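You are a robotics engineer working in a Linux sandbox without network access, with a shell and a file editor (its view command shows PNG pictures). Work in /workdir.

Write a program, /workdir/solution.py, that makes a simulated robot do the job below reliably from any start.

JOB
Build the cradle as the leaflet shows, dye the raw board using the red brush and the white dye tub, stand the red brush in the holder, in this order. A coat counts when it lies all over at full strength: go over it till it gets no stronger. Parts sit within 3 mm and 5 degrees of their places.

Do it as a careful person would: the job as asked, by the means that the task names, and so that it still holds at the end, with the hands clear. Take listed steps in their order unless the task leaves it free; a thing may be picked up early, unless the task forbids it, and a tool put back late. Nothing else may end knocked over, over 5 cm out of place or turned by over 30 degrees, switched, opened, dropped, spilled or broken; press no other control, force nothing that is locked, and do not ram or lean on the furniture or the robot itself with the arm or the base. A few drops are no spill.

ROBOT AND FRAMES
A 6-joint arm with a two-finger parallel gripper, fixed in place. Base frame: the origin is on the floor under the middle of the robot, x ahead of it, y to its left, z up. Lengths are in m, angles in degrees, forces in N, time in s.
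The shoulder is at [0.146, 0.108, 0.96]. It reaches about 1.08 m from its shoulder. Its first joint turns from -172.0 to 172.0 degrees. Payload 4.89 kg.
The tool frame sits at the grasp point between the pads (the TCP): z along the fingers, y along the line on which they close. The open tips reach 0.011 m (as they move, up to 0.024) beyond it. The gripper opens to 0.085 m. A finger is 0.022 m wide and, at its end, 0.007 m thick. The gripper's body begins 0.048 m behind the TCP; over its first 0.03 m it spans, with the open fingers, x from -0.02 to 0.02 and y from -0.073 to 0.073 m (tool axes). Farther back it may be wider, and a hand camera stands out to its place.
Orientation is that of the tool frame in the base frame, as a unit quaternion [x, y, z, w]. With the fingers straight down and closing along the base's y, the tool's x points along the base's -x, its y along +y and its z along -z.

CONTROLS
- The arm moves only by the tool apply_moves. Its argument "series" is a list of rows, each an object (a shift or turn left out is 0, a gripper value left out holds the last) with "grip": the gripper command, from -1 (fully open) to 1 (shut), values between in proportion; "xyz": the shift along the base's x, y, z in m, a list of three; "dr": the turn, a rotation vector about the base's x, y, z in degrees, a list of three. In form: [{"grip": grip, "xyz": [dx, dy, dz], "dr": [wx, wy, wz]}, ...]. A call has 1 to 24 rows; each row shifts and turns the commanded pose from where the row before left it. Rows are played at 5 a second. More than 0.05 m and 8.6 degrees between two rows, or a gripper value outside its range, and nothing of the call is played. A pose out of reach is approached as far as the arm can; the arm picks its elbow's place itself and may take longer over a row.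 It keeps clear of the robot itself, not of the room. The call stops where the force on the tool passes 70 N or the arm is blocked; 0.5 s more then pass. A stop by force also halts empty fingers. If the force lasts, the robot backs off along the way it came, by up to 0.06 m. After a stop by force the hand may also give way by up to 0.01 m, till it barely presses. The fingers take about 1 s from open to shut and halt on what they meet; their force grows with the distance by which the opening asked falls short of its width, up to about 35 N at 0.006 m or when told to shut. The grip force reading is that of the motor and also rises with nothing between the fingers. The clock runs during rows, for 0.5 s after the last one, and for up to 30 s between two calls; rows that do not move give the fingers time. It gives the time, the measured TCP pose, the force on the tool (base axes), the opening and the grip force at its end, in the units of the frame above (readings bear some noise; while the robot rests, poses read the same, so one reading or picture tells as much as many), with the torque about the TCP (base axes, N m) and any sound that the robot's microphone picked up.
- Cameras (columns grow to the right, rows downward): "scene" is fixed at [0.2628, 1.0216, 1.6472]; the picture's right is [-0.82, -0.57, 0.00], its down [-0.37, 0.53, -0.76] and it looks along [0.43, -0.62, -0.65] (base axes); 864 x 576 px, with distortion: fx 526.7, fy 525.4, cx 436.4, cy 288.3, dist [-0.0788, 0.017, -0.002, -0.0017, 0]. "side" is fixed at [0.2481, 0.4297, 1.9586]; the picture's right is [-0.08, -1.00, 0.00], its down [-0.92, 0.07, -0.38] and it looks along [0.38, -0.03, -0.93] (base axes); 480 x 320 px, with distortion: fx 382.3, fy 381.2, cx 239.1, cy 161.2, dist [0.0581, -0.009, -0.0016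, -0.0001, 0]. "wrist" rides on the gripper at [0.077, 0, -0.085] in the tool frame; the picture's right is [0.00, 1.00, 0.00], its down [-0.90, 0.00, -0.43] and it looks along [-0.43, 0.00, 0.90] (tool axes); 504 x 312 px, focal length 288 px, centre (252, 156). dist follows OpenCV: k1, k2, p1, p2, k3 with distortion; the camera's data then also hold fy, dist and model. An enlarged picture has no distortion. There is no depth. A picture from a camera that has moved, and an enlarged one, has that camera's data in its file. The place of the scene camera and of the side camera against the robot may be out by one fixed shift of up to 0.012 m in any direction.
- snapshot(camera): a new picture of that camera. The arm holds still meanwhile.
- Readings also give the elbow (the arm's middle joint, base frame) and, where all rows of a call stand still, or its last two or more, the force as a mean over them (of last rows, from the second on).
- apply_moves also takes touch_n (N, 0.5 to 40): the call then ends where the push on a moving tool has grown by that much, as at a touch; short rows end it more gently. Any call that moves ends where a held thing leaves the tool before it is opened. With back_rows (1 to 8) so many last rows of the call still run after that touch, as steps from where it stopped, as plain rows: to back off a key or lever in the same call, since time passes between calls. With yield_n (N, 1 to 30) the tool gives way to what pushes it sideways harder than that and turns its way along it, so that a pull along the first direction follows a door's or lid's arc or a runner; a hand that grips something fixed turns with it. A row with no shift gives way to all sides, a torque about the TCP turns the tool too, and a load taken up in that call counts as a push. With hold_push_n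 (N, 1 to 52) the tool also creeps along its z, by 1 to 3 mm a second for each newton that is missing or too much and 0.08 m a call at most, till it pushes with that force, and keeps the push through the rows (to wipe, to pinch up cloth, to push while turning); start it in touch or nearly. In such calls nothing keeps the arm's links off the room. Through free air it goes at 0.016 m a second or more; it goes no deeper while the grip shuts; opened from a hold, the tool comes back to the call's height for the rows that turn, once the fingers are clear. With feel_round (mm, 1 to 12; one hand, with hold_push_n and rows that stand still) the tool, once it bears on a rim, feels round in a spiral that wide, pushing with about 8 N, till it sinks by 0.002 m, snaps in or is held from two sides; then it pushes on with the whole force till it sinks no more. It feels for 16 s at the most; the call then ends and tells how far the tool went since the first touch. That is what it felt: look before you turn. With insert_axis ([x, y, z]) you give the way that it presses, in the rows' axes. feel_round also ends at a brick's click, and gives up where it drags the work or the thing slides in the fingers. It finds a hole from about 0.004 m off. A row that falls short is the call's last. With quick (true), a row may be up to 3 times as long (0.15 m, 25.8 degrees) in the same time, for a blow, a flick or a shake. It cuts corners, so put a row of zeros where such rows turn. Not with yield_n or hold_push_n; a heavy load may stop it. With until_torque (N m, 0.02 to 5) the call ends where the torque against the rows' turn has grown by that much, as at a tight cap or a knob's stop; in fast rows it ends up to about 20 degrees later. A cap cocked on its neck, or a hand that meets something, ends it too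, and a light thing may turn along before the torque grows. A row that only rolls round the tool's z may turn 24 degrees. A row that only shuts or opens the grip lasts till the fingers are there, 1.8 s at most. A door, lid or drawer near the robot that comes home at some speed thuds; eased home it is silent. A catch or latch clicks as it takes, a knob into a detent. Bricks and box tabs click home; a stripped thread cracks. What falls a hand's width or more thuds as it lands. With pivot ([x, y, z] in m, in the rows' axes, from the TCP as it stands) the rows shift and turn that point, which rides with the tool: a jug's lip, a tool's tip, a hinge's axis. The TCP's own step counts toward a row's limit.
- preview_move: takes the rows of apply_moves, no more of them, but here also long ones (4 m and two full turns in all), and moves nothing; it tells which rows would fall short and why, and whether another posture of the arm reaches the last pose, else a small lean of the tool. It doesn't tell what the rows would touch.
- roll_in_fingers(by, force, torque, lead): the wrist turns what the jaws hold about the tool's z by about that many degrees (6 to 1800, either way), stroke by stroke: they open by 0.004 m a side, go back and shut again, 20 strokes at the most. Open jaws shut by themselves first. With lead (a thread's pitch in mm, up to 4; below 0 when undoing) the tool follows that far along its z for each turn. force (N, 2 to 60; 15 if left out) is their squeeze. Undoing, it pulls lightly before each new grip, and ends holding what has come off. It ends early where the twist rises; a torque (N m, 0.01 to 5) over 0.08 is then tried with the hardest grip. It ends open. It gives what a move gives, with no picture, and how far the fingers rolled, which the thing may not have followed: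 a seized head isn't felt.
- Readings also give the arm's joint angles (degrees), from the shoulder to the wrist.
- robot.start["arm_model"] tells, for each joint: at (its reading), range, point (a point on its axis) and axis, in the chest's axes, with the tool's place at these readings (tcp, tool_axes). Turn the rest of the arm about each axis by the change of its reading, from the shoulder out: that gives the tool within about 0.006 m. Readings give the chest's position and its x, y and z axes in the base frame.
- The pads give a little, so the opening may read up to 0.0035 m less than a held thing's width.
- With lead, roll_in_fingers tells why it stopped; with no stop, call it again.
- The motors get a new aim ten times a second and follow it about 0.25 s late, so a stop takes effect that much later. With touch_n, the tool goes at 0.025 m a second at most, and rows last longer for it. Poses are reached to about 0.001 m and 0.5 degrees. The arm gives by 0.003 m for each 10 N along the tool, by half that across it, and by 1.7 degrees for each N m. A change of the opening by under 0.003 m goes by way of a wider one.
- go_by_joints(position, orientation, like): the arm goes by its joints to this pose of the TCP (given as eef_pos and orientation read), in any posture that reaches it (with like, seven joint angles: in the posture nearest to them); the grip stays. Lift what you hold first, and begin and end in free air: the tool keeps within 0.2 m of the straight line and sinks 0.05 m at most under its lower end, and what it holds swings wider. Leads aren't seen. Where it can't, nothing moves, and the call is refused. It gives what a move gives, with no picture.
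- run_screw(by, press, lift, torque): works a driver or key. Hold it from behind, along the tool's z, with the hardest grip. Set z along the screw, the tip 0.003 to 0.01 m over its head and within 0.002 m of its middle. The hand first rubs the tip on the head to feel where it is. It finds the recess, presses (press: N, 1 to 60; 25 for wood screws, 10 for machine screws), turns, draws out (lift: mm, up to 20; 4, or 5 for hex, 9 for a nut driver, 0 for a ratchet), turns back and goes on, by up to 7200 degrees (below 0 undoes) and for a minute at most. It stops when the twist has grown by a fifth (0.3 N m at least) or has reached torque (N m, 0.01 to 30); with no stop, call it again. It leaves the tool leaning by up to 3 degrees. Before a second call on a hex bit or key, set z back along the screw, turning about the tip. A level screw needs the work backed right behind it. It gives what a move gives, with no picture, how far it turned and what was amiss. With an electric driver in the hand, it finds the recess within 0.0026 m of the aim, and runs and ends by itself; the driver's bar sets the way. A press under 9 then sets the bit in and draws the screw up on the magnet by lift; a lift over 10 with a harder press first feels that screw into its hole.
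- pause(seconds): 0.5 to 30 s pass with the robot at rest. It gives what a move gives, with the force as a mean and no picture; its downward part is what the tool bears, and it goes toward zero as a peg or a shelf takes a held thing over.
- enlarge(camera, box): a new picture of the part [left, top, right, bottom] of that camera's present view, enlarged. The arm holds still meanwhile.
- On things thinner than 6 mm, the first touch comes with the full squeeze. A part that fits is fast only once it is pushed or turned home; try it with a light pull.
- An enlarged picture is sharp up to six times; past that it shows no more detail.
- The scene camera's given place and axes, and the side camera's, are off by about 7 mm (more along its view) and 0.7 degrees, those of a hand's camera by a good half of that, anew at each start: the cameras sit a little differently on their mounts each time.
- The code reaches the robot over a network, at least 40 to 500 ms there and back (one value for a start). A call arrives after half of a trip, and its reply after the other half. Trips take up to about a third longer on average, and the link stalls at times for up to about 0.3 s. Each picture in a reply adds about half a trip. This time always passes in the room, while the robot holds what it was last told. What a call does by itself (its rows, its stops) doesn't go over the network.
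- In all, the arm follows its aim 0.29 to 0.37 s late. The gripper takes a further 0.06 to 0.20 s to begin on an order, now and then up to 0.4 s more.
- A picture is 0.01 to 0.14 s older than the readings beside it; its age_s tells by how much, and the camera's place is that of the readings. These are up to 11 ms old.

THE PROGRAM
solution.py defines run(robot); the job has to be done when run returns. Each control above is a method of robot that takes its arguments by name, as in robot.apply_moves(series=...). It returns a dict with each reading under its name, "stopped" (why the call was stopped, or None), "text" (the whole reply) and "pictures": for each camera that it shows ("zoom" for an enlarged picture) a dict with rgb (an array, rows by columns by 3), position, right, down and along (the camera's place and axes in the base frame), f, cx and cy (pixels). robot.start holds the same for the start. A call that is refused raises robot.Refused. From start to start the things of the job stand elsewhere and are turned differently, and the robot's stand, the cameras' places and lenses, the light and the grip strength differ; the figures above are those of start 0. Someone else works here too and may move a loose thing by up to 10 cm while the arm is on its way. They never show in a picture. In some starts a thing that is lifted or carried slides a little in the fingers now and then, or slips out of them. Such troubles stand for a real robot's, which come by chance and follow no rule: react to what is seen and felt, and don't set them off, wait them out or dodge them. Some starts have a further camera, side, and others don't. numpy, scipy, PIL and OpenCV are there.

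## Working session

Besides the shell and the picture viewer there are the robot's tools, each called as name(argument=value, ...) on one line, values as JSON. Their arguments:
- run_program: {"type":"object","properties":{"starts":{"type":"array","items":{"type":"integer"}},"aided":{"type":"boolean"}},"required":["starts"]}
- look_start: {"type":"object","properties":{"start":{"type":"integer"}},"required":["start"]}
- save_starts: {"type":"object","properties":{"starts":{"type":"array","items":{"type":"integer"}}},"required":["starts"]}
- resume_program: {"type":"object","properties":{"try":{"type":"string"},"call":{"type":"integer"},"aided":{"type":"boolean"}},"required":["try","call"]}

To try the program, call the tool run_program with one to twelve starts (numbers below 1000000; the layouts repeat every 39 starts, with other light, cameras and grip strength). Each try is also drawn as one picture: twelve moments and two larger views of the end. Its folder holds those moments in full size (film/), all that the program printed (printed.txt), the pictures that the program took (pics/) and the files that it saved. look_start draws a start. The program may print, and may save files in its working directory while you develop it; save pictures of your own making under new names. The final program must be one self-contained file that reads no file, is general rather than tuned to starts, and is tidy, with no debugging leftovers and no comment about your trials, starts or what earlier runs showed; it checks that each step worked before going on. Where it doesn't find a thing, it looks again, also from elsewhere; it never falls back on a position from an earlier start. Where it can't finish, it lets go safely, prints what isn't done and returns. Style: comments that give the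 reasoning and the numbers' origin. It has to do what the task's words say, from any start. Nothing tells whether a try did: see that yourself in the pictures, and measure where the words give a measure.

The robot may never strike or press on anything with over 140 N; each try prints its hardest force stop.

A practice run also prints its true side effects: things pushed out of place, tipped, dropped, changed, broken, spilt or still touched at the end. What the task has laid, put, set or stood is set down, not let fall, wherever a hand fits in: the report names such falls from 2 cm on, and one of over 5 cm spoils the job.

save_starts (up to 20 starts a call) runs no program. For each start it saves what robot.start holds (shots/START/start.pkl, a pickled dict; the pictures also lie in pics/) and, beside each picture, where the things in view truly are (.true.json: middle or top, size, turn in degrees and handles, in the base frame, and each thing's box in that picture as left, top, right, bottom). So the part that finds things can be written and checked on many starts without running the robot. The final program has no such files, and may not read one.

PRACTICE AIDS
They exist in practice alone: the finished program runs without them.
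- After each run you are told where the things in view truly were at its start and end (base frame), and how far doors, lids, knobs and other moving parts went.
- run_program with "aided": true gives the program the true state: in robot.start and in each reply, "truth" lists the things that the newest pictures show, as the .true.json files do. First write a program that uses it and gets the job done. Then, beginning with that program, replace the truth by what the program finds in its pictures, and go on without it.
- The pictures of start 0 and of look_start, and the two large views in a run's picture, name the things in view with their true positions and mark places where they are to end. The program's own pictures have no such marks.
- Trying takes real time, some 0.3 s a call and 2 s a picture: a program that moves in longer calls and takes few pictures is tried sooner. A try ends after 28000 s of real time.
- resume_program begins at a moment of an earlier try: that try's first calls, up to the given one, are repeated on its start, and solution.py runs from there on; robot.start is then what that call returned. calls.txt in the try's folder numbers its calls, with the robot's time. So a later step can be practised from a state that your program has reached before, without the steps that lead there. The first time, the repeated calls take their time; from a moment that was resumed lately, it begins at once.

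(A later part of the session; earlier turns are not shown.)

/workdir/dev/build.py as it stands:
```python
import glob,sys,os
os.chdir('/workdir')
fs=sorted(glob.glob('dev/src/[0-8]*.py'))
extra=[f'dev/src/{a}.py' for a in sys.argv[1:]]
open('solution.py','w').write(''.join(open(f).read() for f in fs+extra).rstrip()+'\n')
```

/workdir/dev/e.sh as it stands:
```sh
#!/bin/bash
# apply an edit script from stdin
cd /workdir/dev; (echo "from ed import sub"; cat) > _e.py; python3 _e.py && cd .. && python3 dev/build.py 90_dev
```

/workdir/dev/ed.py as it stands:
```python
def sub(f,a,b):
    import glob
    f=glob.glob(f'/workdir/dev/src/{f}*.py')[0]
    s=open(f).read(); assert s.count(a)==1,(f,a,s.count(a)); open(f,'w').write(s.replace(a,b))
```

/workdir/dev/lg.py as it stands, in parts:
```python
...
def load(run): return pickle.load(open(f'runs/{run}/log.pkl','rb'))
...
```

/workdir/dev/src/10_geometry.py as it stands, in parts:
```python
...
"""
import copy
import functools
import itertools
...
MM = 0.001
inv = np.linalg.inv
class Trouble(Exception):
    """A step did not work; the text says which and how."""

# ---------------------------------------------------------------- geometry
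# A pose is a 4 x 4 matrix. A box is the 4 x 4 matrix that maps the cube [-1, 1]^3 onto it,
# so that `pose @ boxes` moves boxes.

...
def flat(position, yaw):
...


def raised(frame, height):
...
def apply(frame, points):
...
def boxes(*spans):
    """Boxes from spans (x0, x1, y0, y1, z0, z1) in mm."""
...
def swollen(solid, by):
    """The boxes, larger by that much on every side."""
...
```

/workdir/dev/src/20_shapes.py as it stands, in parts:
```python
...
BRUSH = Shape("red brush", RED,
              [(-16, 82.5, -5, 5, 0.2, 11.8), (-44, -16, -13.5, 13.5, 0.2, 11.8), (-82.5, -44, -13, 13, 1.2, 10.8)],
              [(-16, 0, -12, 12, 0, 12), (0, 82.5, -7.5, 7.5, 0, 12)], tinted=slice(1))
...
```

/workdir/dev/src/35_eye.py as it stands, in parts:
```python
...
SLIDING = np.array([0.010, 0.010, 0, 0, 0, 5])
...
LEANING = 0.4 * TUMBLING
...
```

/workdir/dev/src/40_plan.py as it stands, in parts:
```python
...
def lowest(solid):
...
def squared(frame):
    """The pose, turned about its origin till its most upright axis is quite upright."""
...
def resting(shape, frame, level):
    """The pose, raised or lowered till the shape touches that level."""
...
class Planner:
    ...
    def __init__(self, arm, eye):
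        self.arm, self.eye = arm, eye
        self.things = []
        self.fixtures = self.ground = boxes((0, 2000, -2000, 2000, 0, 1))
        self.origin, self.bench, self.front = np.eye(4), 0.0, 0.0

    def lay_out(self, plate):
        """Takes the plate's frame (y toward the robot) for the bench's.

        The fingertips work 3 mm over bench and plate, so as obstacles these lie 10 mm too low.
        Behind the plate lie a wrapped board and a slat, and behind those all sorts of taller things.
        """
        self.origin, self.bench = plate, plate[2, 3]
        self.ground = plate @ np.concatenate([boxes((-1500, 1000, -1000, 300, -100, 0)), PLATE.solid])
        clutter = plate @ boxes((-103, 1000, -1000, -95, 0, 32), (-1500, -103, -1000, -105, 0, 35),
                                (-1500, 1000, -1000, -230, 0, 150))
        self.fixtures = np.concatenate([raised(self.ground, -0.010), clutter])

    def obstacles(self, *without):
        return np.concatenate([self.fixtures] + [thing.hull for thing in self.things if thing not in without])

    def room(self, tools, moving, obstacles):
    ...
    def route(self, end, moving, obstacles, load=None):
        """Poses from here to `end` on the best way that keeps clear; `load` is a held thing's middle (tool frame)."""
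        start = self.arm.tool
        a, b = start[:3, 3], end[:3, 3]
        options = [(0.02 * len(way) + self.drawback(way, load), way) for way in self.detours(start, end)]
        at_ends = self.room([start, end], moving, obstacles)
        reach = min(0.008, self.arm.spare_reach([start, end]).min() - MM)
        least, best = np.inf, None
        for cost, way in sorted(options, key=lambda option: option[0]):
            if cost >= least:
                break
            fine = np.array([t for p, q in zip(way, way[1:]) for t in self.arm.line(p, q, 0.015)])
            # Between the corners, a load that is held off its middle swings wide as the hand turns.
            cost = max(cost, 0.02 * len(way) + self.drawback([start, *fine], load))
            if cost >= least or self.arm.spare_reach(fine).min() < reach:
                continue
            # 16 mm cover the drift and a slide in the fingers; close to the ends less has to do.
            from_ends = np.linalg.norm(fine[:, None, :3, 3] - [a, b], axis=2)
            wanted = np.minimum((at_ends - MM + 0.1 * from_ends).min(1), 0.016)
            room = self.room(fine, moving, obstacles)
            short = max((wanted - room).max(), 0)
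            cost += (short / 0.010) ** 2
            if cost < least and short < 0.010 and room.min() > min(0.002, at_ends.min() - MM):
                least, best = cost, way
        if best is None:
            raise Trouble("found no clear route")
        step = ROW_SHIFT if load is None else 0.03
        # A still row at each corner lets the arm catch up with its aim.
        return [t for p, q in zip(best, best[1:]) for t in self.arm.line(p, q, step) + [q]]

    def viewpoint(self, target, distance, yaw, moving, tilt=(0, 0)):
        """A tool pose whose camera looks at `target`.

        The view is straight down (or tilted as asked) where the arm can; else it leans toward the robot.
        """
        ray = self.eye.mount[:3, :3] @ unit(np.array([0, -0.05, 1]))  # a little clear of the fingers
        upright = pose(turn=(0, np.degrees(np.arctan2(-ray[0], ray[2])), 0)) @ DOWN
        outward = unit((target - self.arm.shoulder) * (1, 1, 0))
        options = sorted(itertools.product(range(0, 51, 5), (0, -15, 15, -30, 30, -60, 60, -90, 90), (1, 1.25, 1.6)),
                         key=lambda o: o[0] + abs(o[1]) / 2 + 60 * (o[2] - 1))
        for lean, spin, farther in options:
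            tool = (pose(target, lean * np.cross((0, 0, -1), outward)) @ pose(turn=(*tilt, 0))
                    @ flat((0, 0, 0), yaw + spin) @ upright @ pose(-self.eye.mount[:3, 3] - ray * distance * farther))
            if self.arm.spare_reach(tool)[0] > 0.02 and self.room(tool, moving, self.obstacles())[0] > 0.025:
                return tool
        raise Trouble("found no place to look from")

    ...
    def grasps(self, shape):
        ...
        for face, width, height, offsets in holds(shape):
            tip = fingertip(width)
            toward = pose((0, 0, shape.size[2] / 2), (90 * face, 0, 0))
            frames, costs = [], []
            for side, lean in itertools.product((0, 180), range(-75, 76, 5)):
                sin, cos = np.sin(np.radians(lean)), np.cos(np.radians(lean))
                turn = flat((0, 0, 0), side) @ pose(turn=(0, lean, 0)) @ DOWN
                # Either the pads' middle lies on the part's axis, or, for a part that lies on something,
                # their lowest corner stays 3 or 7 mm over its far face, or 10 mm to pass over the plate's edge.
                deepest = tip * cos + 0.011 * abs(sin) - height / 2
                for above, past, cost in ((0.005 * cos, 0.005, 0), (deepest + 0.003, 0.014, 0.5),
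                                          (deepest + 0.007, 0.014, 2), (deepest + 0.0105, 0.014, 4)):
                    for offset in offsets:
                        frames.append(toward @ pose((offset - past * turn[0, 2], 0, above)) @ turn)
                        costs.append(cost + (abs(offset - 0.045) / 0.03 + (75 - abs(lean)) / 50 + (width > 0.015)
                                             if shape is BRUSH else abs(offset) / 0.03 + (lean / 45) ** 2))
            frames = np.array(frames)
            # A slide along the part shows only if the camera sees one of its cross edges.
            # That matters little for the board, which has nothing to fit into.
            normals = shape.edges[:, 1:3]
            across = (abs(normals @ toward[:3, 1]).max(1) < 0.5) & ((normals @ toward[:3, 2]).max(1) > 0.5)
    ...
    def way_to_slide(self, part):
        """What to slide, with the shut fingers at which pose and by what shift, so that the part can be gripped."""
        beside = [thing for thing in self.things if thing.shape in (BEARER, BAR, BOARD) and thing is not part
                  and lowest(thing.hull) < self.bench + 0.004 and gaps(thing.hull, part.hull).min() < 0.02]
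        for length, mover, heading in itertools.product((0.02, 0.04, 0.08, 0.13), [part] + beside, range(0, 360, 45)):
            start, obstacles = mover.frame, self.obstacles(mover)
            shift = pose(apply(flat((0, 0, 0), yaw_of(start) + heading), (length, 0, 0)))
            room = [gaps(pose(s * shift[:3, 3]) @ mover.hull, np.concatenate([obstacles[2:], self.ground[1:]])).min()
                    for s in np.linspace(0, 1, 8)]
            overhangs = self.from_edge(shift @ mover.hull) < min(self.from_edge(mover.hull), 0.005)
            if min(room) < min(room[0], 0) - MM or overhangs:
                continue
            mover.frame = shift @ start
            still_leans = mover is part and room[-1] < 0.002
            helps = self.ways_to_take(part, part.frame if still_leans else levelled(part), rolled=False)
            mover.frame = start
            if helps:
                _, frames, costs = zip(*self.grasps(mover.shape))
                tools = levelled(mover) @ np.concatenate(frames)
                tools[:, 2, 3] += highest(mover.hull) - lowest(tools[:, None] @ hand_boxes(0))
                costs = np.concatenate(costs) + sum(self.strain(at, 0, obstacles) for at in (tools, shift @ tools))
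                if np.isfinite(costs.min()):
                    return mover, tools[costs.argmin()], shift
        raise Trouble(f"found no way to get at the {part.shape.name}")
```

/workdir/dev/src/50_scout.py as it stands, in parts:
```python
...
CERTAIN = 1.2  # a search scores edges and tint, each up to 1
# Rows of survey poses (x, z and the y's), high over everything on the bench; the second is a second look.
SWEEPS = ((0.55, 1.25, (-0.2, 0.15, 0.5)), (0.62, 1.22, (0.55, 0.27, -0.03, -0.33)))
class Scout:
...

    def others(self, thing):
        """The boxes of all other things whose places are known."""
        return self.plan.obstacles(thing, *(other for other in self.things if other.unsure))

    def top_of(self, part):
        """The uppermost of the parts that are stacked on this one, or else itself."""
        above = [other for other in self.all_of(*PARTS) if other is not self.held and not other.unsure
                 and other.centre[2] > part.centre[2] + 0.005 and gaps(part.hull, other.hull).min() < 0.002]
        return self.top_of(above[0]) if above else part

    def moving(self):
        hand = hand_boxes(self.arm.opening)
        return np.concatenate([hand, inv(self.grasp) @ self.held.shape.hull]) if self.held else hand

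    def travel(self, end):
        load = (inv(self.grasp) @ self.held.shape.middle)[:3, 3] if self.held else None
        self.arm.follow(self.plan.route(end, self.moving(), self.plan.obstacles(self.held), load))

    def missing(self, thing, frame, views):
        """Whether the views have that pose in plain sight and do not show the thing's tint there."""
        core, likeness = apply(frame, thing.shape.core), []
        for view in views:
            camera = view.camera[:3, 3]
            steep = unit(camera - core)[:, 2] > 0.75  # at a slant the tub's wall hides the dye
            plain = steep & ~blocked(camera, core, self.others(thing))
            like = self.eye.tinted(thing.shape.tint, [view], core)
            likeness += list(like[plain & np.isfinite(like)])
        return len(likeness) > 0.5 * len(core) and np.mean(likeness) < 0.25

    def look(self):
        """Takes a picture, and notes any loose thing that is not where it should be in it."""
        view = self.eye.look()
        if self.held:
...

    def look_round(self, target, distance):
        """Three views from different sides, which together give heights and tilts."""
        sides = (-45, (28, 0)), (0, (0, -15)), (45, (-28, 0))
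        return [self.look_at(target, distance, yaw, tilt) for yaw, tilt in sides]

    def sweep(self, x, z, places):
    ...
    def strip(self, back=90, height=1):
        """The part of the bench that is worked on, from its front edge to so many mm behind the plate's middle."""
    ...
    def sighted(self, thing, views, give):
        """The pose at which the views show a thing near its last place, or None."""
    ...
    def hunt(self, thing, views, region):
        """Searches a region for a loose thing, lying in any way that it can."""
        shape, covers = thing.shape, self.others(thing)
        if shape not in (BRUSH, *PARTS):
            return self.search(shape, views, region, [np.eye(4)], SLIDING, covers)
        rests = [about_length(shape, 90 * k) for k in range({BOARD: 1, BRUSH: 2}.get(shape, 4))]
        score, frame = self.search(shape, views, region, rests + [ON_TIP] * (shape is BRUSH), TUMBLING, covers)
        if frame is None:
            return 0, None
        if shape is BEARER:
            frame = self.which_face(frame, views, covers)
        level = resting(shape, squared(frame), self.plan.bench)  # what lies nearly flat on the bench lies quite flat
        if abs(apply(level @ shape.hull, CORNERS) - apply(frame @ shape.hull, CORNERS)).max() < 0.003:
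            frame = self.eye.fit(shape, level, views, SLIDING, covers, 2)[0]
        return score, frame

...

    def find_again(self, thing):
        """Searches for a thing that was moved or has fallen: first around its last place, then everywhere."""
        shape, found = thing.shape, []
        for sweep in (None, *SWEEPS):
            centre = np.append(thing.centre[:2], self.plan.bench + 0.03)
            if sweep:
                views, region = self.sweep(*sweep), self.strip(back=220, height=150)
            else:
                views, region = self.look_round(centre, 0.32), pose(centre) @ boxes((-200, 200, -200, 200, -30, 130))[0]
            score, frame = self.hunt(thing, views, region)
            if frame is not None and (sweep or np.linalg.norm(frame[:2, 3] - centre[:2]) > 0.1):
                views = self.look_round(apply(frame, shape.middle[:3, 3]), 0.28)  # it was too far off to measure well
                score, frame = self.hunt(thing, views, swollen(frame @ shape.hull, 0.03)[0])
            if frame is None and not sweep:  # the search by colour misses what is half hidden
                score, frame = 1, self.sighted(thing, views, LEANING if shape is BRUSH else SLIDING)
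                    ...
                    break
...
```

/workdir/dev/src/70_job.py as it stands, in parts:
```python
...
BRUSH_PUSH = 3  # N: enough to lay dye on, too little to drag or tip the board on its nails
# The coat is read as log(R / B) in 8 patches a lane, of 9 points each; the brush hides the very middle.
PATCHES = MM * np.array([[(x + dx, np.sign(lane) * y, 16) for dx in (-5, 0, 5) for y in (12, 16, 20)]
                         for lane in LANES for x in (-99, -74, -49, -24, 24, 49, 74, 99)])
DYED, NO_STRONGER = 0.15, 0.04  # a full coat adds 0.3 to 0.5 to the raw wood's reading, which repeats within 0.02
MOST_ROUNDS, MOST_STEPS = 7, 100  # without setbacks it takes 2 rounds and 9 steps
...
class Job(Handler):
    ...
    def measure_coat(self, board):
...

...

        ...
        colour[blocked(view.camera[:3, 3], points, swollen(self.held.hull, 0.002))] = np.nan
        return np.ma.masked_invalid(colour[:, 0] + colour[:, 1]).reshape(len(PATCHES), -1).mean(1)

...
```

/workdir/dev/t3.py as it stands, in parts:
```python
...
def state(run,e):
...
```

View /workdir/dev/s.png

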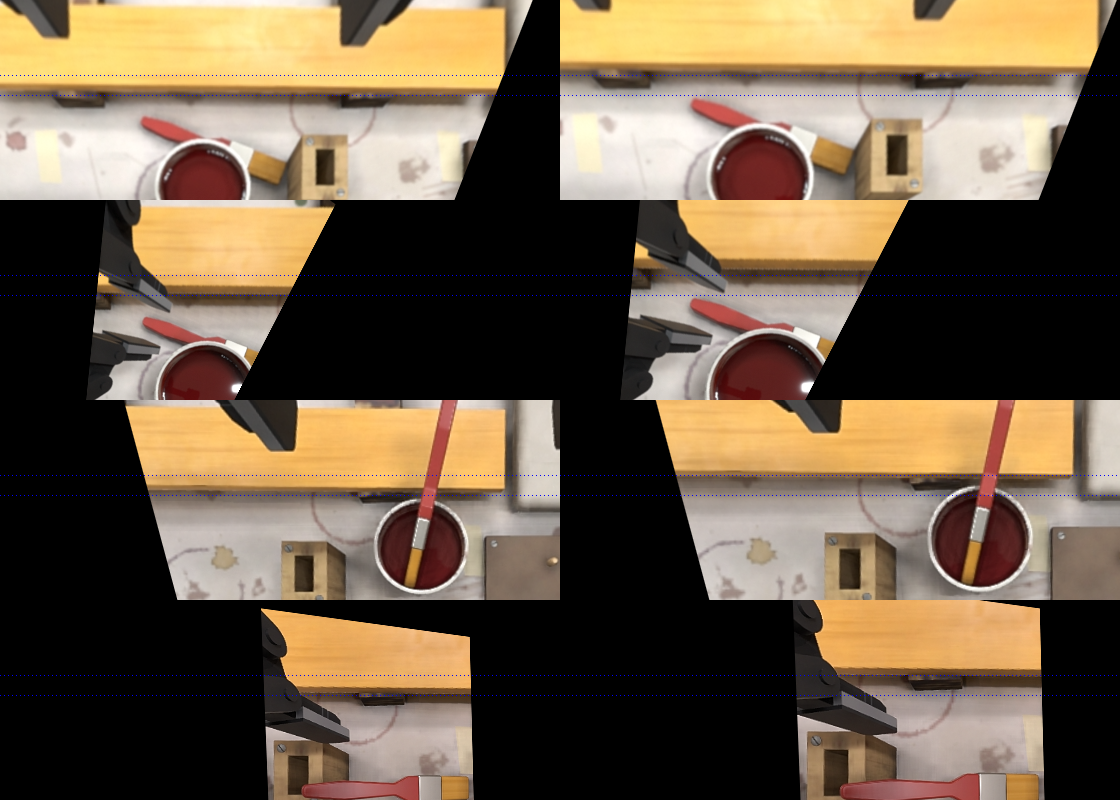

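```bash
cd /workdir; dev/e.sh <<'EOF'
sub('10','''

# ---------------------------------------------------------------- geometry''','''

class NoWay(Trouble):
    """The planner found no pose or route for what was asked."""


# ---------------------------------------------------------------- geometry''')
sub('10','import copy\n','import contextlib\nimport copy\n')
sub('40','raise Trouble("found no clear route")','raise NoWay("found no clear route")')
sub('40','raise Trouble("found no place to look from")','raise NoWay("found no place to look from")')
sub('40','raise Trouble(f"found no way to get at','raise NoWay(f"found no way to get at')
sub('40','''        self.fixtures = self.ground = boxes''','''        self.fixtures = self.ground = self.keep_out = boxes''')
sub('40','''        clutter = plate @ boxes((-103, 1000, -1000, -95, 0, 32), (-1500, -103, -1000, -105, 0, 35),
                                (-1500, 1000, -1000, -230, 0, 150))
        self.fixtures = np.concatenate([raised(self.ground, -0.010), clutter])
''','''        clutter = plate @ boxes((-103, 1000, -1000, -95, 0, 32), (-1500, -103, -1000, -112, 0, 35))
        self.fixtures = np.concatenate([raised(self.ground, -0.010), clutter])
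        self.keep_out = plate @ boxes((-1500, 1000, -1000, -230, 0, 150))
''')
sub('40','''        return np.concatenate([self.fixtures] + [thing.hull for thing in self.things if thing not in without])
''','''        hulls = [thing.hull for thing in self.things if thing not in without]
        return np.concatenate([self.fixtures, self.keep_out] + hulls)
''')
sub('50','''        return self.plan.obstacles(thing, *(other for other in self.things if other.unsure))
''','''        hulls = [other.hull for other in self.things if other is not thing and not other.unsure]
        return np.concatenate([self.plan.fixtures] + hulls)
''')
sub('50','''        level = resting(shape, squared(frame), self.plan.bench)  # what lies nearly flat on the bench lies quite flat
''','''        # What seems to lie a little in the bench lies on it, and what lies nearly flat on it lies quite flat.
        frame = raised(frame, np.clip(self.plan.bench - lowest(frame @ shape.hull), 0, 0.004))
        level = resting(shape, squared(frame), self.plan.bench)
''')
sub('50',open('dev/src/50_scout.py').read().split('    def find_again')[1].rstrip('\n'),'''(self, thing):
        """Searches for a thing that was moved or has fallen: first around its last place, then everywhere."""
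        centre, found = np.append(thing.centre[:2], self.plan.bench + 0.03), [(0, None)]
        x, y, _ = apply(inv(self.plan.origin), centre) / MM
        near = self.plan.origin @ boxes((x - 200, x + 200, max(y - 200, -220), y + 200, 0, 160))[0]

        def examined(score, frame):  # what was seen from afar is only a hint
            if frame is None:
                return 0, None
            views = self.look_round(apply(frame, thing.shape.middle[:3, 3]), 0.28)
            return self.hunt(thing, views, swollen(frame @ thing.shape.hull, 0.03)[0])

        def nearby(sides):
            views = self.look_round(centre, 0.32, sides)
            score, frame = self.hunt(thing, views, near)
            if frame is None:  # the search by colour misses what is half hidden
                frame = self.sighted(thing, views, LEANING if thing.shape is BRUSH else SLIDING)
                return (0, None) if frame is None else (CERTAIN, frame)
            return (score, frame) if np.linalg.norm(frame[:2, 3] - centre[:2]) < 0.1 else examined(score, frame)

        def everywhere(sweep):
            return examined(*self.hunt(thing, self.sweep(*sweep), self.strip(back=220, height=150)))

        for way, poses in ((nearby, ROUND), (nearby, BEYOND), (everywhere, SWEEPS[0]), (everywhere, SWEEPS[1])):
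            with contextlib.suppress(NoWay):
                found.append(way(poses))
            score, frame = max(found, key=lambda item: item[0])
            if score > CERTAIN:
                break
        if frame is None:
            raise Trouble(f"did not find the {thing.shape.name} again")
        thing.frame, thing.unsure = frame, False''')
sub('50','''    def look_round(self, target, distance):
        """Three views from different sides, which together give heights and tilts."""
        sides = (-45, (28, 0)), (0, (0, -15)), (45, (-28, 0))
''','''    def look_round(self, target, distance, sides=ROUND):
        """Three views from different sides, which together give heights and tilts."""
''')
sub('50','''# Rows of survey''','''# Yaws and tilts of three views of one place; the second set sees what lies behind something.
ROUND = (-45, (28, 0)), (0, (0, -15)), (45, (-28, 0))
BEYOND = (-90, (20, 0)), (-90, (0, 15)), (-90, (-20, 0))
# Rows of survey''')
sub('70','''# The coat is read as log(R / B) in 8 patches a lane, of 9 points each; the brush hides the very middle.''','''# The coat is read as log(G / B), since red clips in a bright picture, in 8 patches a lane of 9 points each.
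# The brush hides the very middle.''')
sub('70','''DYED, NO_STRONGER = 0.15, 0.04  # a full coat adds 0.3 to 0.5 to the raw wood's reading, which repeats within 0.02''','''DYED, NO_STRONGER = 0.10, 0.03  # a full coat adds about 0.3 to the raw wood's reading, which repeats within 0.015''')
sub('70','colour[:, 0] + colour[:, 1]','colour[:, 1]')
sub('40','''                for above, past, cost in ((0.005 * cos, 0.005, 0), (deepest + 0.003, 0.014, 0.5),
                                          (deepest + 0.007, 0.014, 2), (deepest + 0.0105, 0.014, 4)):
''','''                depths = [(0.005 * cos, 0.005, 0), (deepest + 0.003, 0.014, 0.5), (deepest + 0.007, 0.014, 2)]
                for above, past, cost in depths + [(deepest + 0.0105, 0.014, 4)] * (height > 0.015):
''')
sub('40','''or 10 mm to pass over the plate's edge.''','''or 10 mm to pass over the plate's edge
                # if the part is high enough for that.''')
EOF
python3 dev/t12.py "[('028_start61',66),('028_start61',69),('028_start61',72),('028_start61',83)]"; python3 - <<'EOF'
import sys; sys.path[:0]=['.','dev']
from t3 import *
L=lg.load('028_start61'); e=L[72]; j=state('028_start61',e); j.arm.reading=e['reading']
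for c in ((0.92,-0.22,0.83),(0.96,-0.3,0.83),(0.8,0.1,0.83)):
  for sides in (ROUND,BEYOND,((90, (20, 0)), (90, (0, 15)), (90, (-20, 0)))):
    print(c,[((j.plan.viewpoint(np.array(c),0.32,y,j.moving(),t)@j.eye.mount)[:3,3]-c).round(2).tolist() for y,t in sides])
EOF
```

```text
028_start61 66 1.37 err [ 0.4 -1.1 -2.8] tilt 89/90 up [0.01 0.1  0.99] 10s
   ways 0 [] | direct none 3s
028_start61 69 1.24 err [ 170.3 -110.7  148.8] tilt 75/90 up [ 0.26  0.96 -0.06] 8s
   ways 188 c0.8 w12 roll0 at [73.  1.  6.] z [ 0.57 -0.65 -0.5 ] | direct c1.2 w12 roll0 at [73.  1.  6.] z [ 0.57 -0.65 -0.5 ] 2s
028_start61 72 1.54 err [ 166.9 -129.   168.7] tilt 105/90 up [-0.26 -0.11  0.96] 8s
   ways 154 c9.4 w12 roll-30 at [-34.  -3.   6.] z [ 0.91 -0.31 -0.27] | direct none 2s
   staged 14.7 [-410.   90.    0.]
   staged c14.7 w27 roll45 at [-42.   0.  24.] z [ 0.3  -0.64 -0.71] (array([-410.,   90.,    0.]), array([0., 0., 1.]), 90) 7s
028_start61 83 1.43 err [ 167.7 -124.5  169.1] tilt 105/90 up [-0.27  0.02  0.96] 9s
   ways 176 c10.2 w12 roll-30 at [-42. -11.   6.] z [ 0.81 -0.55 -0.22] | direct none 2s
   staged 12.2 [-256.   34.   13.]
   staged c12.2 w12 roll-30 at [-37. -16.   6.] z [ 0.99 -0.07 -0.11] (array([-256.,   34.,   13.]), array([ 0., -1., -0.]), -135) 8sTraceback (most recent call last):
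  File "/workdir/dev/_e.py", line 36, in <module>
    sub('50',open('dev/src/50_scout.py').read().split('    def find_again')[1].rstrip('\n'),'''(self, thing):
             ~~~~^^^^^^^^^^^^^^^^^^^^^^^
FileNotFoundError: [Errno 2] No such file or directory: 'dev/src/50_scout.py'
Traceback (most recent call last):
  File "<stdin>", line 5, in <module>
NameError: name 'ROUND' is not defined
```

```bash
cd /workdir; cat dev/_e.py; echo ------; cat dev/e.sh; wc -l dev/src/*
```

```text
from ed import sub
sub('10','''

# ---------------------------------------------------------------- geometry''','''

class NoWay(Trouble):
    """The planner found no pose or route for what was asked."""


# ---------------------------------------------------------------- geometry''')
sub('10','import copy\n','import contextlib\nimport copy\n')
sub('40','raise Trouble("found no clear route")','raise NoWay("found no clear route")')
sub('40','raise Trouble("found no place to look from")','raise NoWay("found no place to look from")')
sub('40','raise Trouble(f"found no way to get at','raise NoWay(f"found no way to get at')
sub('40','''        self.fixtures = self.ground = boxes''','''        self.fixtures = self.ground = self.keep_out = boxes''')
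sub('40','''        clutter = plate @ boxes((-103, 1000, -1000, -95, 0, 32), (-1500, -103, -1000, -105, 0, 35),
                                (-1500, 1000, -1000, -230, 0, 150))
        self.fixtures = np.concatenate([raised(self.ground, -0.010), clutter])
''','''        clutter = plate @ boxes((-103, 1000, -1000, -95, 0, 32), (-1500, -103, -1000, -112, 0, 35))
        self.fixtures = np.concatenate([raised(self.ground, -0.010), clutter])
        self.keep_out = plate @ boxes((-1500, 1000, -1000, -230, 0, 150))
''')
sub('40','''        return np.concatenate([self.fixtures] + [thing.hull for thing in self.things if thing not in without])
''','''        hulls = [thing.hull for thing in self.things if thing not in without]
        return np.concatenate([self.fixtures, self.keep_out] + hulls)
''')
sub('50','''        return self.plan.obstacles(thing, *(other for other in self.things if other.unsure))
''','''        hulls = [other.hull for other in self.things if other is not thing and not other.unsure]
        return np.concatenate([self.plan.fixtures] + hulls)
''')
sub('50','''        level = resting(shape, squared(frame), self.plan.bench)  # what lies nearly flat on the bench lies quite flat
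''','''        # What seems to lie a little in the bench lies on it, and what lies nearly flat on it lies quite flat.
        frame = raised(frame, np.clip(self.plan.bench - lowest(frame @ shape.hull), 0, 0.004))
        level = resting(shape, squared(frame), self.plan.bench)
''')
sub('50',open('dev/src/50_scout.py').read().split('    def find_again')[1].rstrip('\n'),'''(self, thing):
        """Searches for a thing that was moved or has fallen: first around its last place, then everywhere."""
        centre, found = np.append(thing.centre[:2], self.plan.bench + 0.03), [(0, None)]
        x, y, _ = apply(inv(self.plan.origin), centre) / MM
        near = self.plan.origin @ boxes((x - 200, x + 200, max(y - 200, -220), y + 200, 0, 160))[0]

        def examined(score, frame):  # what was seen from afar is only a hint
            if frame is None:
                return 0, None
            views = self.look_round(apply(frame, thing.shape.middle[:3, 3]), 0.28)
            return self.hunt(thing, views, swollen(frame @ thing.shape.hull, 0.03)[0])

        def nearby(sides):
            views = self.look_round(centre, 0.32, sides)
            score, frame = self.hunt(thing, views, near)
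            if frame is None:  # the search by colour misses what is half hidden
                frame = self.sighted(thing, views, LEANING if thing.shape is BRUSH else SLIDING)
                return (0, None) if frame is None else (CERTAIN, frame)
            return (score, frame) if np.linalg.norm(frame[:2, 3] - centre[:2]) < 0.1 else examined(score, frame)

        def everywhere(sweep):
            return examined(*self.hunt(thing, self.sweep(*sweep), self.strip(back=220, height=150)))

        for way, poses in ((nearby, ROUND), (nearby, BEYOND), (everywhere, SWEEPS[0]), (everywhere, SWEEPS[1])):
            with contextlib.suppress(NoWay):
                found.append(way(poses))
            score, frame = max(found, key=lambda item: item[0])
            if score > CERTAIN:
                break
        if frame is None:
            raise Trouble(f"did not find the {thing.shape.name} again")
        thing.frame, thing.unsure = frame, False''')
sub('50','''    def look_round(self, target, distance):
        """Three views from different sides, which together give heights and tilts."""
        sides = (-45, (28, 0)), (0, (0, -15)), (45, (-28, 0))
''','''    def look_round(self, target, distance, sides=ROUND):
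        """Three views from different sides, which together give heights and tilts."""
''')
sub('50','''# Rows of survey''','''# Yaws and tilts of three views of one place; the second set sees what lies behind something.
ROUND = (-45, (28, 0)), (0, (0, -15)), (45, (-28, 0))
BEYOND = (-90, (20, 0)), (-90, (0, 15)), (-90, (-20, 0))
# Rows of survey''')
sub('70','''# The coat is read as log(R / B) in 8 patches a lane, of 9 points each; the brush hides the very middle.''','''# The coat is read as log(G / B), since red clips in a bright picture, in 8 patches a lane of 9 points each.
# The brush hides the very middle.''')
sub('70','''DYED, NO_STRONGER = 0.15, 0.04  # a full coat adds 0.3 to 0.5 to the raw wood's reading, which repeats within 0.02''','''DYED, NO_STRONGER = 0.10, 0.03  # a full coat adds about 0.3 to the raw wood's reading, which repeats within 0.015''')
sub('70','colour[:, 0] + colour[:, 1]','colour[:, 1]')
sub('40','''                for above, past, cost in ((0.005 * cos, 0.005, 0), (deepest + 0.003, 0.014, 0.5),
                                          (deepest + 0.007, 0.014, 2), (deepest + 0.0105, 0.014, 4)):
''','''                depths = [(0.005 * cos, 0.005, 0), (deepest + 0.003, 0.014, 0.5), (deepest + 0.007, 0.014, 2)]
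                for above, past, cost in depths + [(deepest + 0.0105, 0.014, 4)] * (height > 0.015):
''')
sub('40','''or 10 mm to pass over the plate's edge.''','''or 10 mm to pass over the plate's edge
                # if the part is high enough for that.''')
------
#!/bin/bash
# apply an edit script from stdin
cd /workdir/dev; (echo "from ed import sub"; cat) > _e.py; python3 _e.py && cd .. && python3 dev/build.py 90_dev
   112 dev/src/10_geometry.py
   119 dev/src/20_shapes.py
   150 dev/src/30_arm.py
   250 dev/src/35_eye.py
   313 dev/src/40_plan.py
   257 dev/src/50_scout.py
   222 dev/src/60_hand.py
   248 dev/src/70_job.py
    13 dev/src/80_run.py
   171 dev/src/90_aided.py
    62 dev/src/90_dev.py
    14 dev/src/91_track.py
     9 dev/src/92_wander.py
    29 dev/src/93_brush.py
     8 dev/src/94_lane.py
    13 dev/src/95_offset.py
    34 dev/src/96_drop.py
    13 dev/src/97_jam.py
    23 dev/src/98_tub.py
  2060 total
```

```bash
cd /workdir; cat dev/src/50_scout.py
```

```text
# ---------------------------------------------------------------- keeping track of the things
PARTS = (BEARER, BAR, BOARD)
BENCH_WHITE = (-190, 190), (-1, 0.08), (-0.45, 1)
HALF_TURN = flat((0, 0, 0), 180)
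CERTAIN = 1.2  # a search scores edges and tint, each up to 1
# Rows of survey poses (x, z and the y's), high over everything on the bench; the second is a second look.
SWEEPS = ((0.55, 1.25, (-0.2, 0.15, 0.5)), (0.62, 1.22, (0.55, 0.27, -0.03, -0.33)))


class Scout:
    """Moves the hand about and knows where the things are."""

    def __init__(self, robot):
        self.arm = Arm(robot)
        self.eye = Eye(robot, self.arm)
        self.plan = Planner(self.arm, self.eye)
        self.things = self.plan.things
        self.held = self.grasp = None  # the thing in the fingers, and the tool's pose in its frame

    def all_of(self, *shapes):
        return [thing for thing in self.things if thing.shape in shapes]

    def others(self, thing):
        """The boxes of all other things whose places are known."""
        hulls = [other.hull for other in self.things if other is not thing and not other.unsure]
        return np.concatenate([self.plan.fixtures] + hulls)

    def top_of(self, part):
        """The uppermost of the parts that are stacked on this one, or else itself."""
        above = [other for other in self.all_of(*PARTS) if other is not self.held and not other.unsure
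                 and other.centre[2] > part.centre[2] + 0.005 and gaps(part.hull, other.hull).min() < 0.002]
        return self.top_of(above[0]) if above else part

    def moving(self):
        hand = hand_boxes(self.arm.opening)
        return np.concatenate([hand, inv(self.grasp) @ self.held.shape.hull]) if self.held else hand

    def travel(self, end):
        load = (inv(self.grasp) @ self.held.shape.middle)[:3, 3] if self.held else None
        self.arm.follow(self.plan.route(end, self.moving(), self.plan.obstacles(self.held), load))

    def missing(self, thing, frame, views):
        """Whether the views have that pose in plain sight and do not show the thing's tint there."""
        core, likeness = apply(frame, thing.shape.core), []
        for view in views:
            camera = view.camera[:3, 3]
            steep = unit(camera - core)[:, 2] > 0.75  # at a slant the tub's wall hides the dye
            plain = steep & ~blocked(camera, core, self.others(thing))
            like = self.eye.tinted(thing.shape.tint, [view], core)
            likeness += list(like[plain & np.isfinite(like)])
        return len(likeness) > 0.5 * len(core) and np.mean(likeness) < 0.25

    def look(self):
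        """Takes a picture, and notes any loose thing that is not where it should be in it."""
        view = self.eye.look()
        if self.held:
            self.held.frame = self.arm.tool @ inv(self.grasp)
        for thing in self.all_of(TUB, BRUSH, *PARTS):
            if thing is not self.held and thing is self.top_of(thing) and self.missing(thing, thing.frame, [view]):
                thing.unsure = True
        return view

    def look_at(self, target, distance, yaw, tilt=(0, 0)):
        self.travel(self.plan.viewpoint(np.asarray(target), distance, yaw, self.moving(), tilt))
        return self.look()

    def look_round(self, target, distance):
        """Three views from different sides, which together give heights and tilts."""
        sides = (-45, (28, 0)), (0, (0, -15)), (45, (-28, 0))
        return [self.look_at(target, distance, yaw, tilt) for yaw, tilt in sides]

    def sweep(self, x, z, places):
        views = []
        for y in places:
            end = pose((x, y, z), (0, -15, 0)) @ DOWN
            self.travel(end) if self.things else self.arm.follow(self.arm.line(self.arm.tool, end) + [end])
            views.append(self.look())
        return views

    def possible(self, shape, frame, covers):
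        """Whether a thing can lie at that pose: on something and in nothing, but for the error of measuring."""
        large = covers[np.linalg.norm(covers[:, :3, :3], axis=1).max(1) > 0.01]  # dowels do go into a bearer
        return (gaps(frame @ shape.solid[:1], large).min() > -0.006
                and gaps(frame @ shape.solid, self.strip(height=-100)[None]).min() > -0.008
                and gaps(frame @ shape.hull, np.concatenate([covers, self.plan.ground])).min() < 0.008)

    def search(self, shape, views, region, rests, give, covers):
        """Looks for a shape in a region (a box), in any yaw and in postures near those given.

        Gives a score and the best pose, or 0 and None.
        Where `give` allows no change of height, the shape stands on the bench.
        """
        eye, found = self.eye, [(0, None)]
        for rest in rests:
            anchor = apply(rest, shape.core.mean(0))
            seeds = apply(region, eye.random.uniform(-1, 1, (60000, 3)))
            if not give[2]:
                seeds[:, 2] = self.plan.bench + anchor[2]
            seeds = seeds[eye.tinted(shape.tint, views, seeds) > 0.4]
            seeds = seeds[~inside(seeds, swollen(covers, 0.002))]
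            if not len(seeds):
                continue
            count = 10000
            lean = eye.random.standard_t(2, (count, 3)).clip(-8, 8) * give[3:] * (1.5, 1.5, 0)
            frames = (flat(seeds[eye.random.integers(len(seeds), size=count)], eye.random.uniform(0, 360, count))
                      @ pose(turn=lean) @ pose(-anchor) @ rest)
            for frame in eye.climb(shape, views, frames, give)[:6]:
                for reach in (6, 3):
                    frame, borne = eye.fit(shape, frame, views, give, covers, reach)
                frame, extra = self.orient(shape, frame, views, covers)
                match = eye.match(shape, views, frame)
                if borne > shape.enough and match > 0.25 and (shape is PLATE or self.possible(shape, frame, covers)):
                    found.append((borne + match + extra, frame))
        return max(found, key=lambda item: item[0])

    def orient(self, shape, frame, views, covers):
        """Turns a nail bar so that its row of four nails is where the model has it; says how plainly they show."""
        if shape is not BAR:
            return frame, 0
        shown = [self.eye.nails_shown(frame @ turn, views, covers) for turn in (np.eye(4), HALF_TURN)]
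        return frame @ HALF_TURN if shown[1] > shown[0] else frame, 2 * max(shown)

    def strip(self, back=90, height=1):
        """The part of the bench that is worked on, from its front edge to so many mm behind the plate's middle."""
        return self.plan.origin @ boxes((-750, 650, -back, self.plan.front / MM, 0, height))[0]

    def lay_out(self, plate, views):
        """Goes by the plate from here on, and finds how far the bench's white top reaches in front of it."""
        self.plan.lay_out(plate.frame)
        depths = np.arange(0.1, 0.4, 0.005)
        lines = apply(plate.frame, [(u, v, 0) for v in depths for u in np.arange(-0.5, 0.5, 0.01)])
        white = np.nan_to_num(self.eye.tinted(BENCH_WHITE, views, lines)).reshape(len(depths), -1).mean(1)
        self.plan.front = depths[white > 0.6 * white.max()].max()

    def discover(self, shape, views, region, rest, give):
        """Finds one more thing of that shape, with a second sweep from elsewhere if need be."""
        for again in (False, True):
            if again:
                views += self.sweep(*SWEEPS[1])
            _, frame = self.search(shape, views, region, [rest], give, self.others(None))
            if frame is not None and (shape is not TUB or self.is_white(frame, views)):
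                self.things.append(Thing(shape, frame))
                return self.things[-1]
        raise Trouble(f"did not find the {shape.name}")

    def is_white(self, tub, views):
        """Whether a vessel's rim is about as light as the bench, unlike that of the dark pot."""
        rim = apply(tub, circle(0.042, 0.056, 24))
        lightness = np.concatenate([sample(view.colour, view.project(rim))[:, 2] for view in views])
        return np.nanmedian(lightness) - self.eye.white[2] > -0.7

    def survey(self):
        """Finds everything, and on the way the camera's true place on the hand."""
        views = self.sweep(*SWEEPS[0])
        self.eye.balance(views)
        plate = self.discover(PLATE, views, boxes((400, 1100, -500, 900, 720, 900))[0], np.eye(4), FLOATING)
        if plate.frame[0, 1] > 0:
            plate.frame = plate.frame @ HALF_TURN
        self.lay_out(plate, views)
        # What stands tall has to be known before the hand comes lower.
        self.discover(LEAFLET, views, self.strip(), PROPPED, SLIDING)
        holder = self.discover(HOLDER, views, self.strip(), np.eye(4), SLIDING)
        brush = Thing(BRUSH, holder.frame @ IN_HOLDER)
        self.things.append(brush)
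        # Seen from opposite sides and at a slant, the plate shows every error in the camera's given place.
        close = [self.look_at(plate.place, 0.32, yaw, tilt) for yaw, tilt in (
            (90, (25, 0)), (90, (0, 0)), (0, (0, -20)), (-90, (0, 0)), (-90, (-25, 0)))]
        # The bench's height is not yet known well enough to tell what it hides.
        before, covers = self.plan.bench, np.concatenate([thing.hull for thing in self.all_of(LEAFLET, HOLDER)])
        for reach in (10, 10, 3):
            plate.frame, borne = self.eye.fit(PLATE, plate.frame, views + close, FLOATING, covers, reach,
                                              calibrate=True)
        if borne < 0.65:  # with only two of the plate's sides matched it comes to 0.55
            raise Trouble("could not calibrate the camera on the plate")
        self.lay_out(plate, views)
        for thing in self.all_of(LEAFLET, HOLDER):
            thing.frame = raised(thing.frame, self.plan.bench - before)
            thing.frame = self.eye.fit(thing.shape, thing.frame, views + close, SLIDING, self.others(thing), 6)[0]
        brush.frame, brush.unsure = holder.frame @ IN_HOLDER, False
        for shape in (TUB, BOARD, BEARER, BEARER, BAR, BAR):
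            self.discover(shape, views, self.strip(), np.eye(4), SLIDING)

    def sighted(self, thing, views, give):
        """The pose at which the views show a thing near its last place, or None."""
        shape, covers = thing.shape, self.others(thing)
        frame, borne = self.eye.track(shape, thing.frame, views, give, covers, 6, roam=give, slide=0.1)
        # A plain fit stands even if it collides with where a neighbour is thought to be.
        fits = borne > 0.8 or (borne > shape.enough and self.possible(shape, frame, covers))
        return frame if fits and not self.missing(thing, frame, views) else None

    def confirm(self, thing, views, give):
        """Gives a thing's pose in the views; where they do not show it, it has to be searched for."""
        core = apply(thing.frame, thing.shape.core)
        if np.isfinite(self.eye.tinted(thing.shape.tint, views, core)).mean() < 0.2:
            return thing.frame  # too little of it is in the pictures to tell
        frame = self.sighted(thing, views, give)
        thing.unsure = frame is None
        if thing.unsure:
            raise Trouble(f"the {thing.shape.name} is not where it was")
        return frame

    def locate(self, thing, views, give=SLIDING):
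        thing.frame = self.confirm(thing, views, give)

    def hunt(self, thing, views, region):
        """Searches a region for a loose thing, lying in any way that it can."""
        shape, covers = thing.shape, self.others(thing)
        if shape not in (BRUSH, *PARTS):
            return self.search(shape, views, region, [np.eye(4)], SLIDING, covers)
        rests = [about_length(shape, 90 * k) for k in range({BOARD: 1, BRUSH: 2}.get(shape, 4))]
        score, frame = self.search(shape, views, region, rests + [ON_TIP] * (shape is BRUSH), TUMBLING, covers)
        if frame is None:
            return 0, None
        if shape is BEARER:
            frame = self.which_face(frame, views, covers)
        # What seems to lie a little in the bench lies on it, and what lies nearly flat on it lies quite flat.
        frame = raised(frame, np.clip(self.plan.bench - lowest(frame @ shape.hull), 0, 0.004))
        level = resting(shape, squared(frame), self.plan.bench)
        if abs(apply(level @ shape.hull, CORNERS) - apply(frame @ shape.hull, CORNERS)).max() < 0.003:
            frame = self.eye.fit(shape, level, views, SLIDING, covers, 2)[0]
        return score, frame

    def which_face(self, frame, views, covers):
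        """A bearer is nearly square: of the ways it can lie along a line, takes that with most edges borne out."""
        upright, ways = np.degrees(np.arctan2(-frame[2, 1], frame[2, 2])), []
        for roll in (0, *(upright + np.arange(0, 360, 90))):
            turned = frame @ about_length(BEARER, roll)
            for reach in (6, 3):
                turned = self.eye.fit(BEARER, turned, views, TUMBLING, covers, reach)[0]
            # An edge that does not show counts against it, and those of the notches count four times.
            whole, notches = ((self.eye.borne_out(shape, turned, views, covers) - 0.6).sum()
                              for shape in (BEARER, NOTCHES))
            ways.append((whole + 3 * notches, turned))
        return max(ways, key=lambda way: way[0])[1]

    def find_again(self, thing):
        """Searches for a thing that was moved or has fallen: first around its last place, then everywhere."""
        shape, found = thing.shape, []
        for sweep in (None, *SWEEPS):
            centre = np.append(thing.centre[:2], self.plan.bench + 0.03)
            if sweep:
                views, region = self.sweep(*sweep), self.strip(back=220, height=150)
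            else:
                views, region = self.look_round(centre, 0.32), pose(centre) @ boxes((-200, 200, -200, 200, -30, 130))[0]
            score, frame = self.hunt(thing, views, region)
            if frame is not None and (sweep or np.linalg.norm(frame[:2, 3] - centre[:2]) > 0.1):
                views = self.look_round(apply(frame, shape.middle[:3, 3]), 0.28)  # it was too far off to measure well
                score, frame = self.hunt(thing, views, swollen(frame @ shape.hull, 0.03)[0])
            if frame is None and not sweep:  # the search by colour misses what is half hidden
                score, frame = 1, self.sighted(thing, views, LEANING if shape is BRUSH else SLIDING)
            if frame is not None:
                found.append((score, frame))
                if score > CERTAIN:
                    break
        if not found:
            raise Trouble(f"did not find the {shape.name} again")
        thing.frame, thing.unsure = max(found, key=lambda item: item[0])[1], False
```

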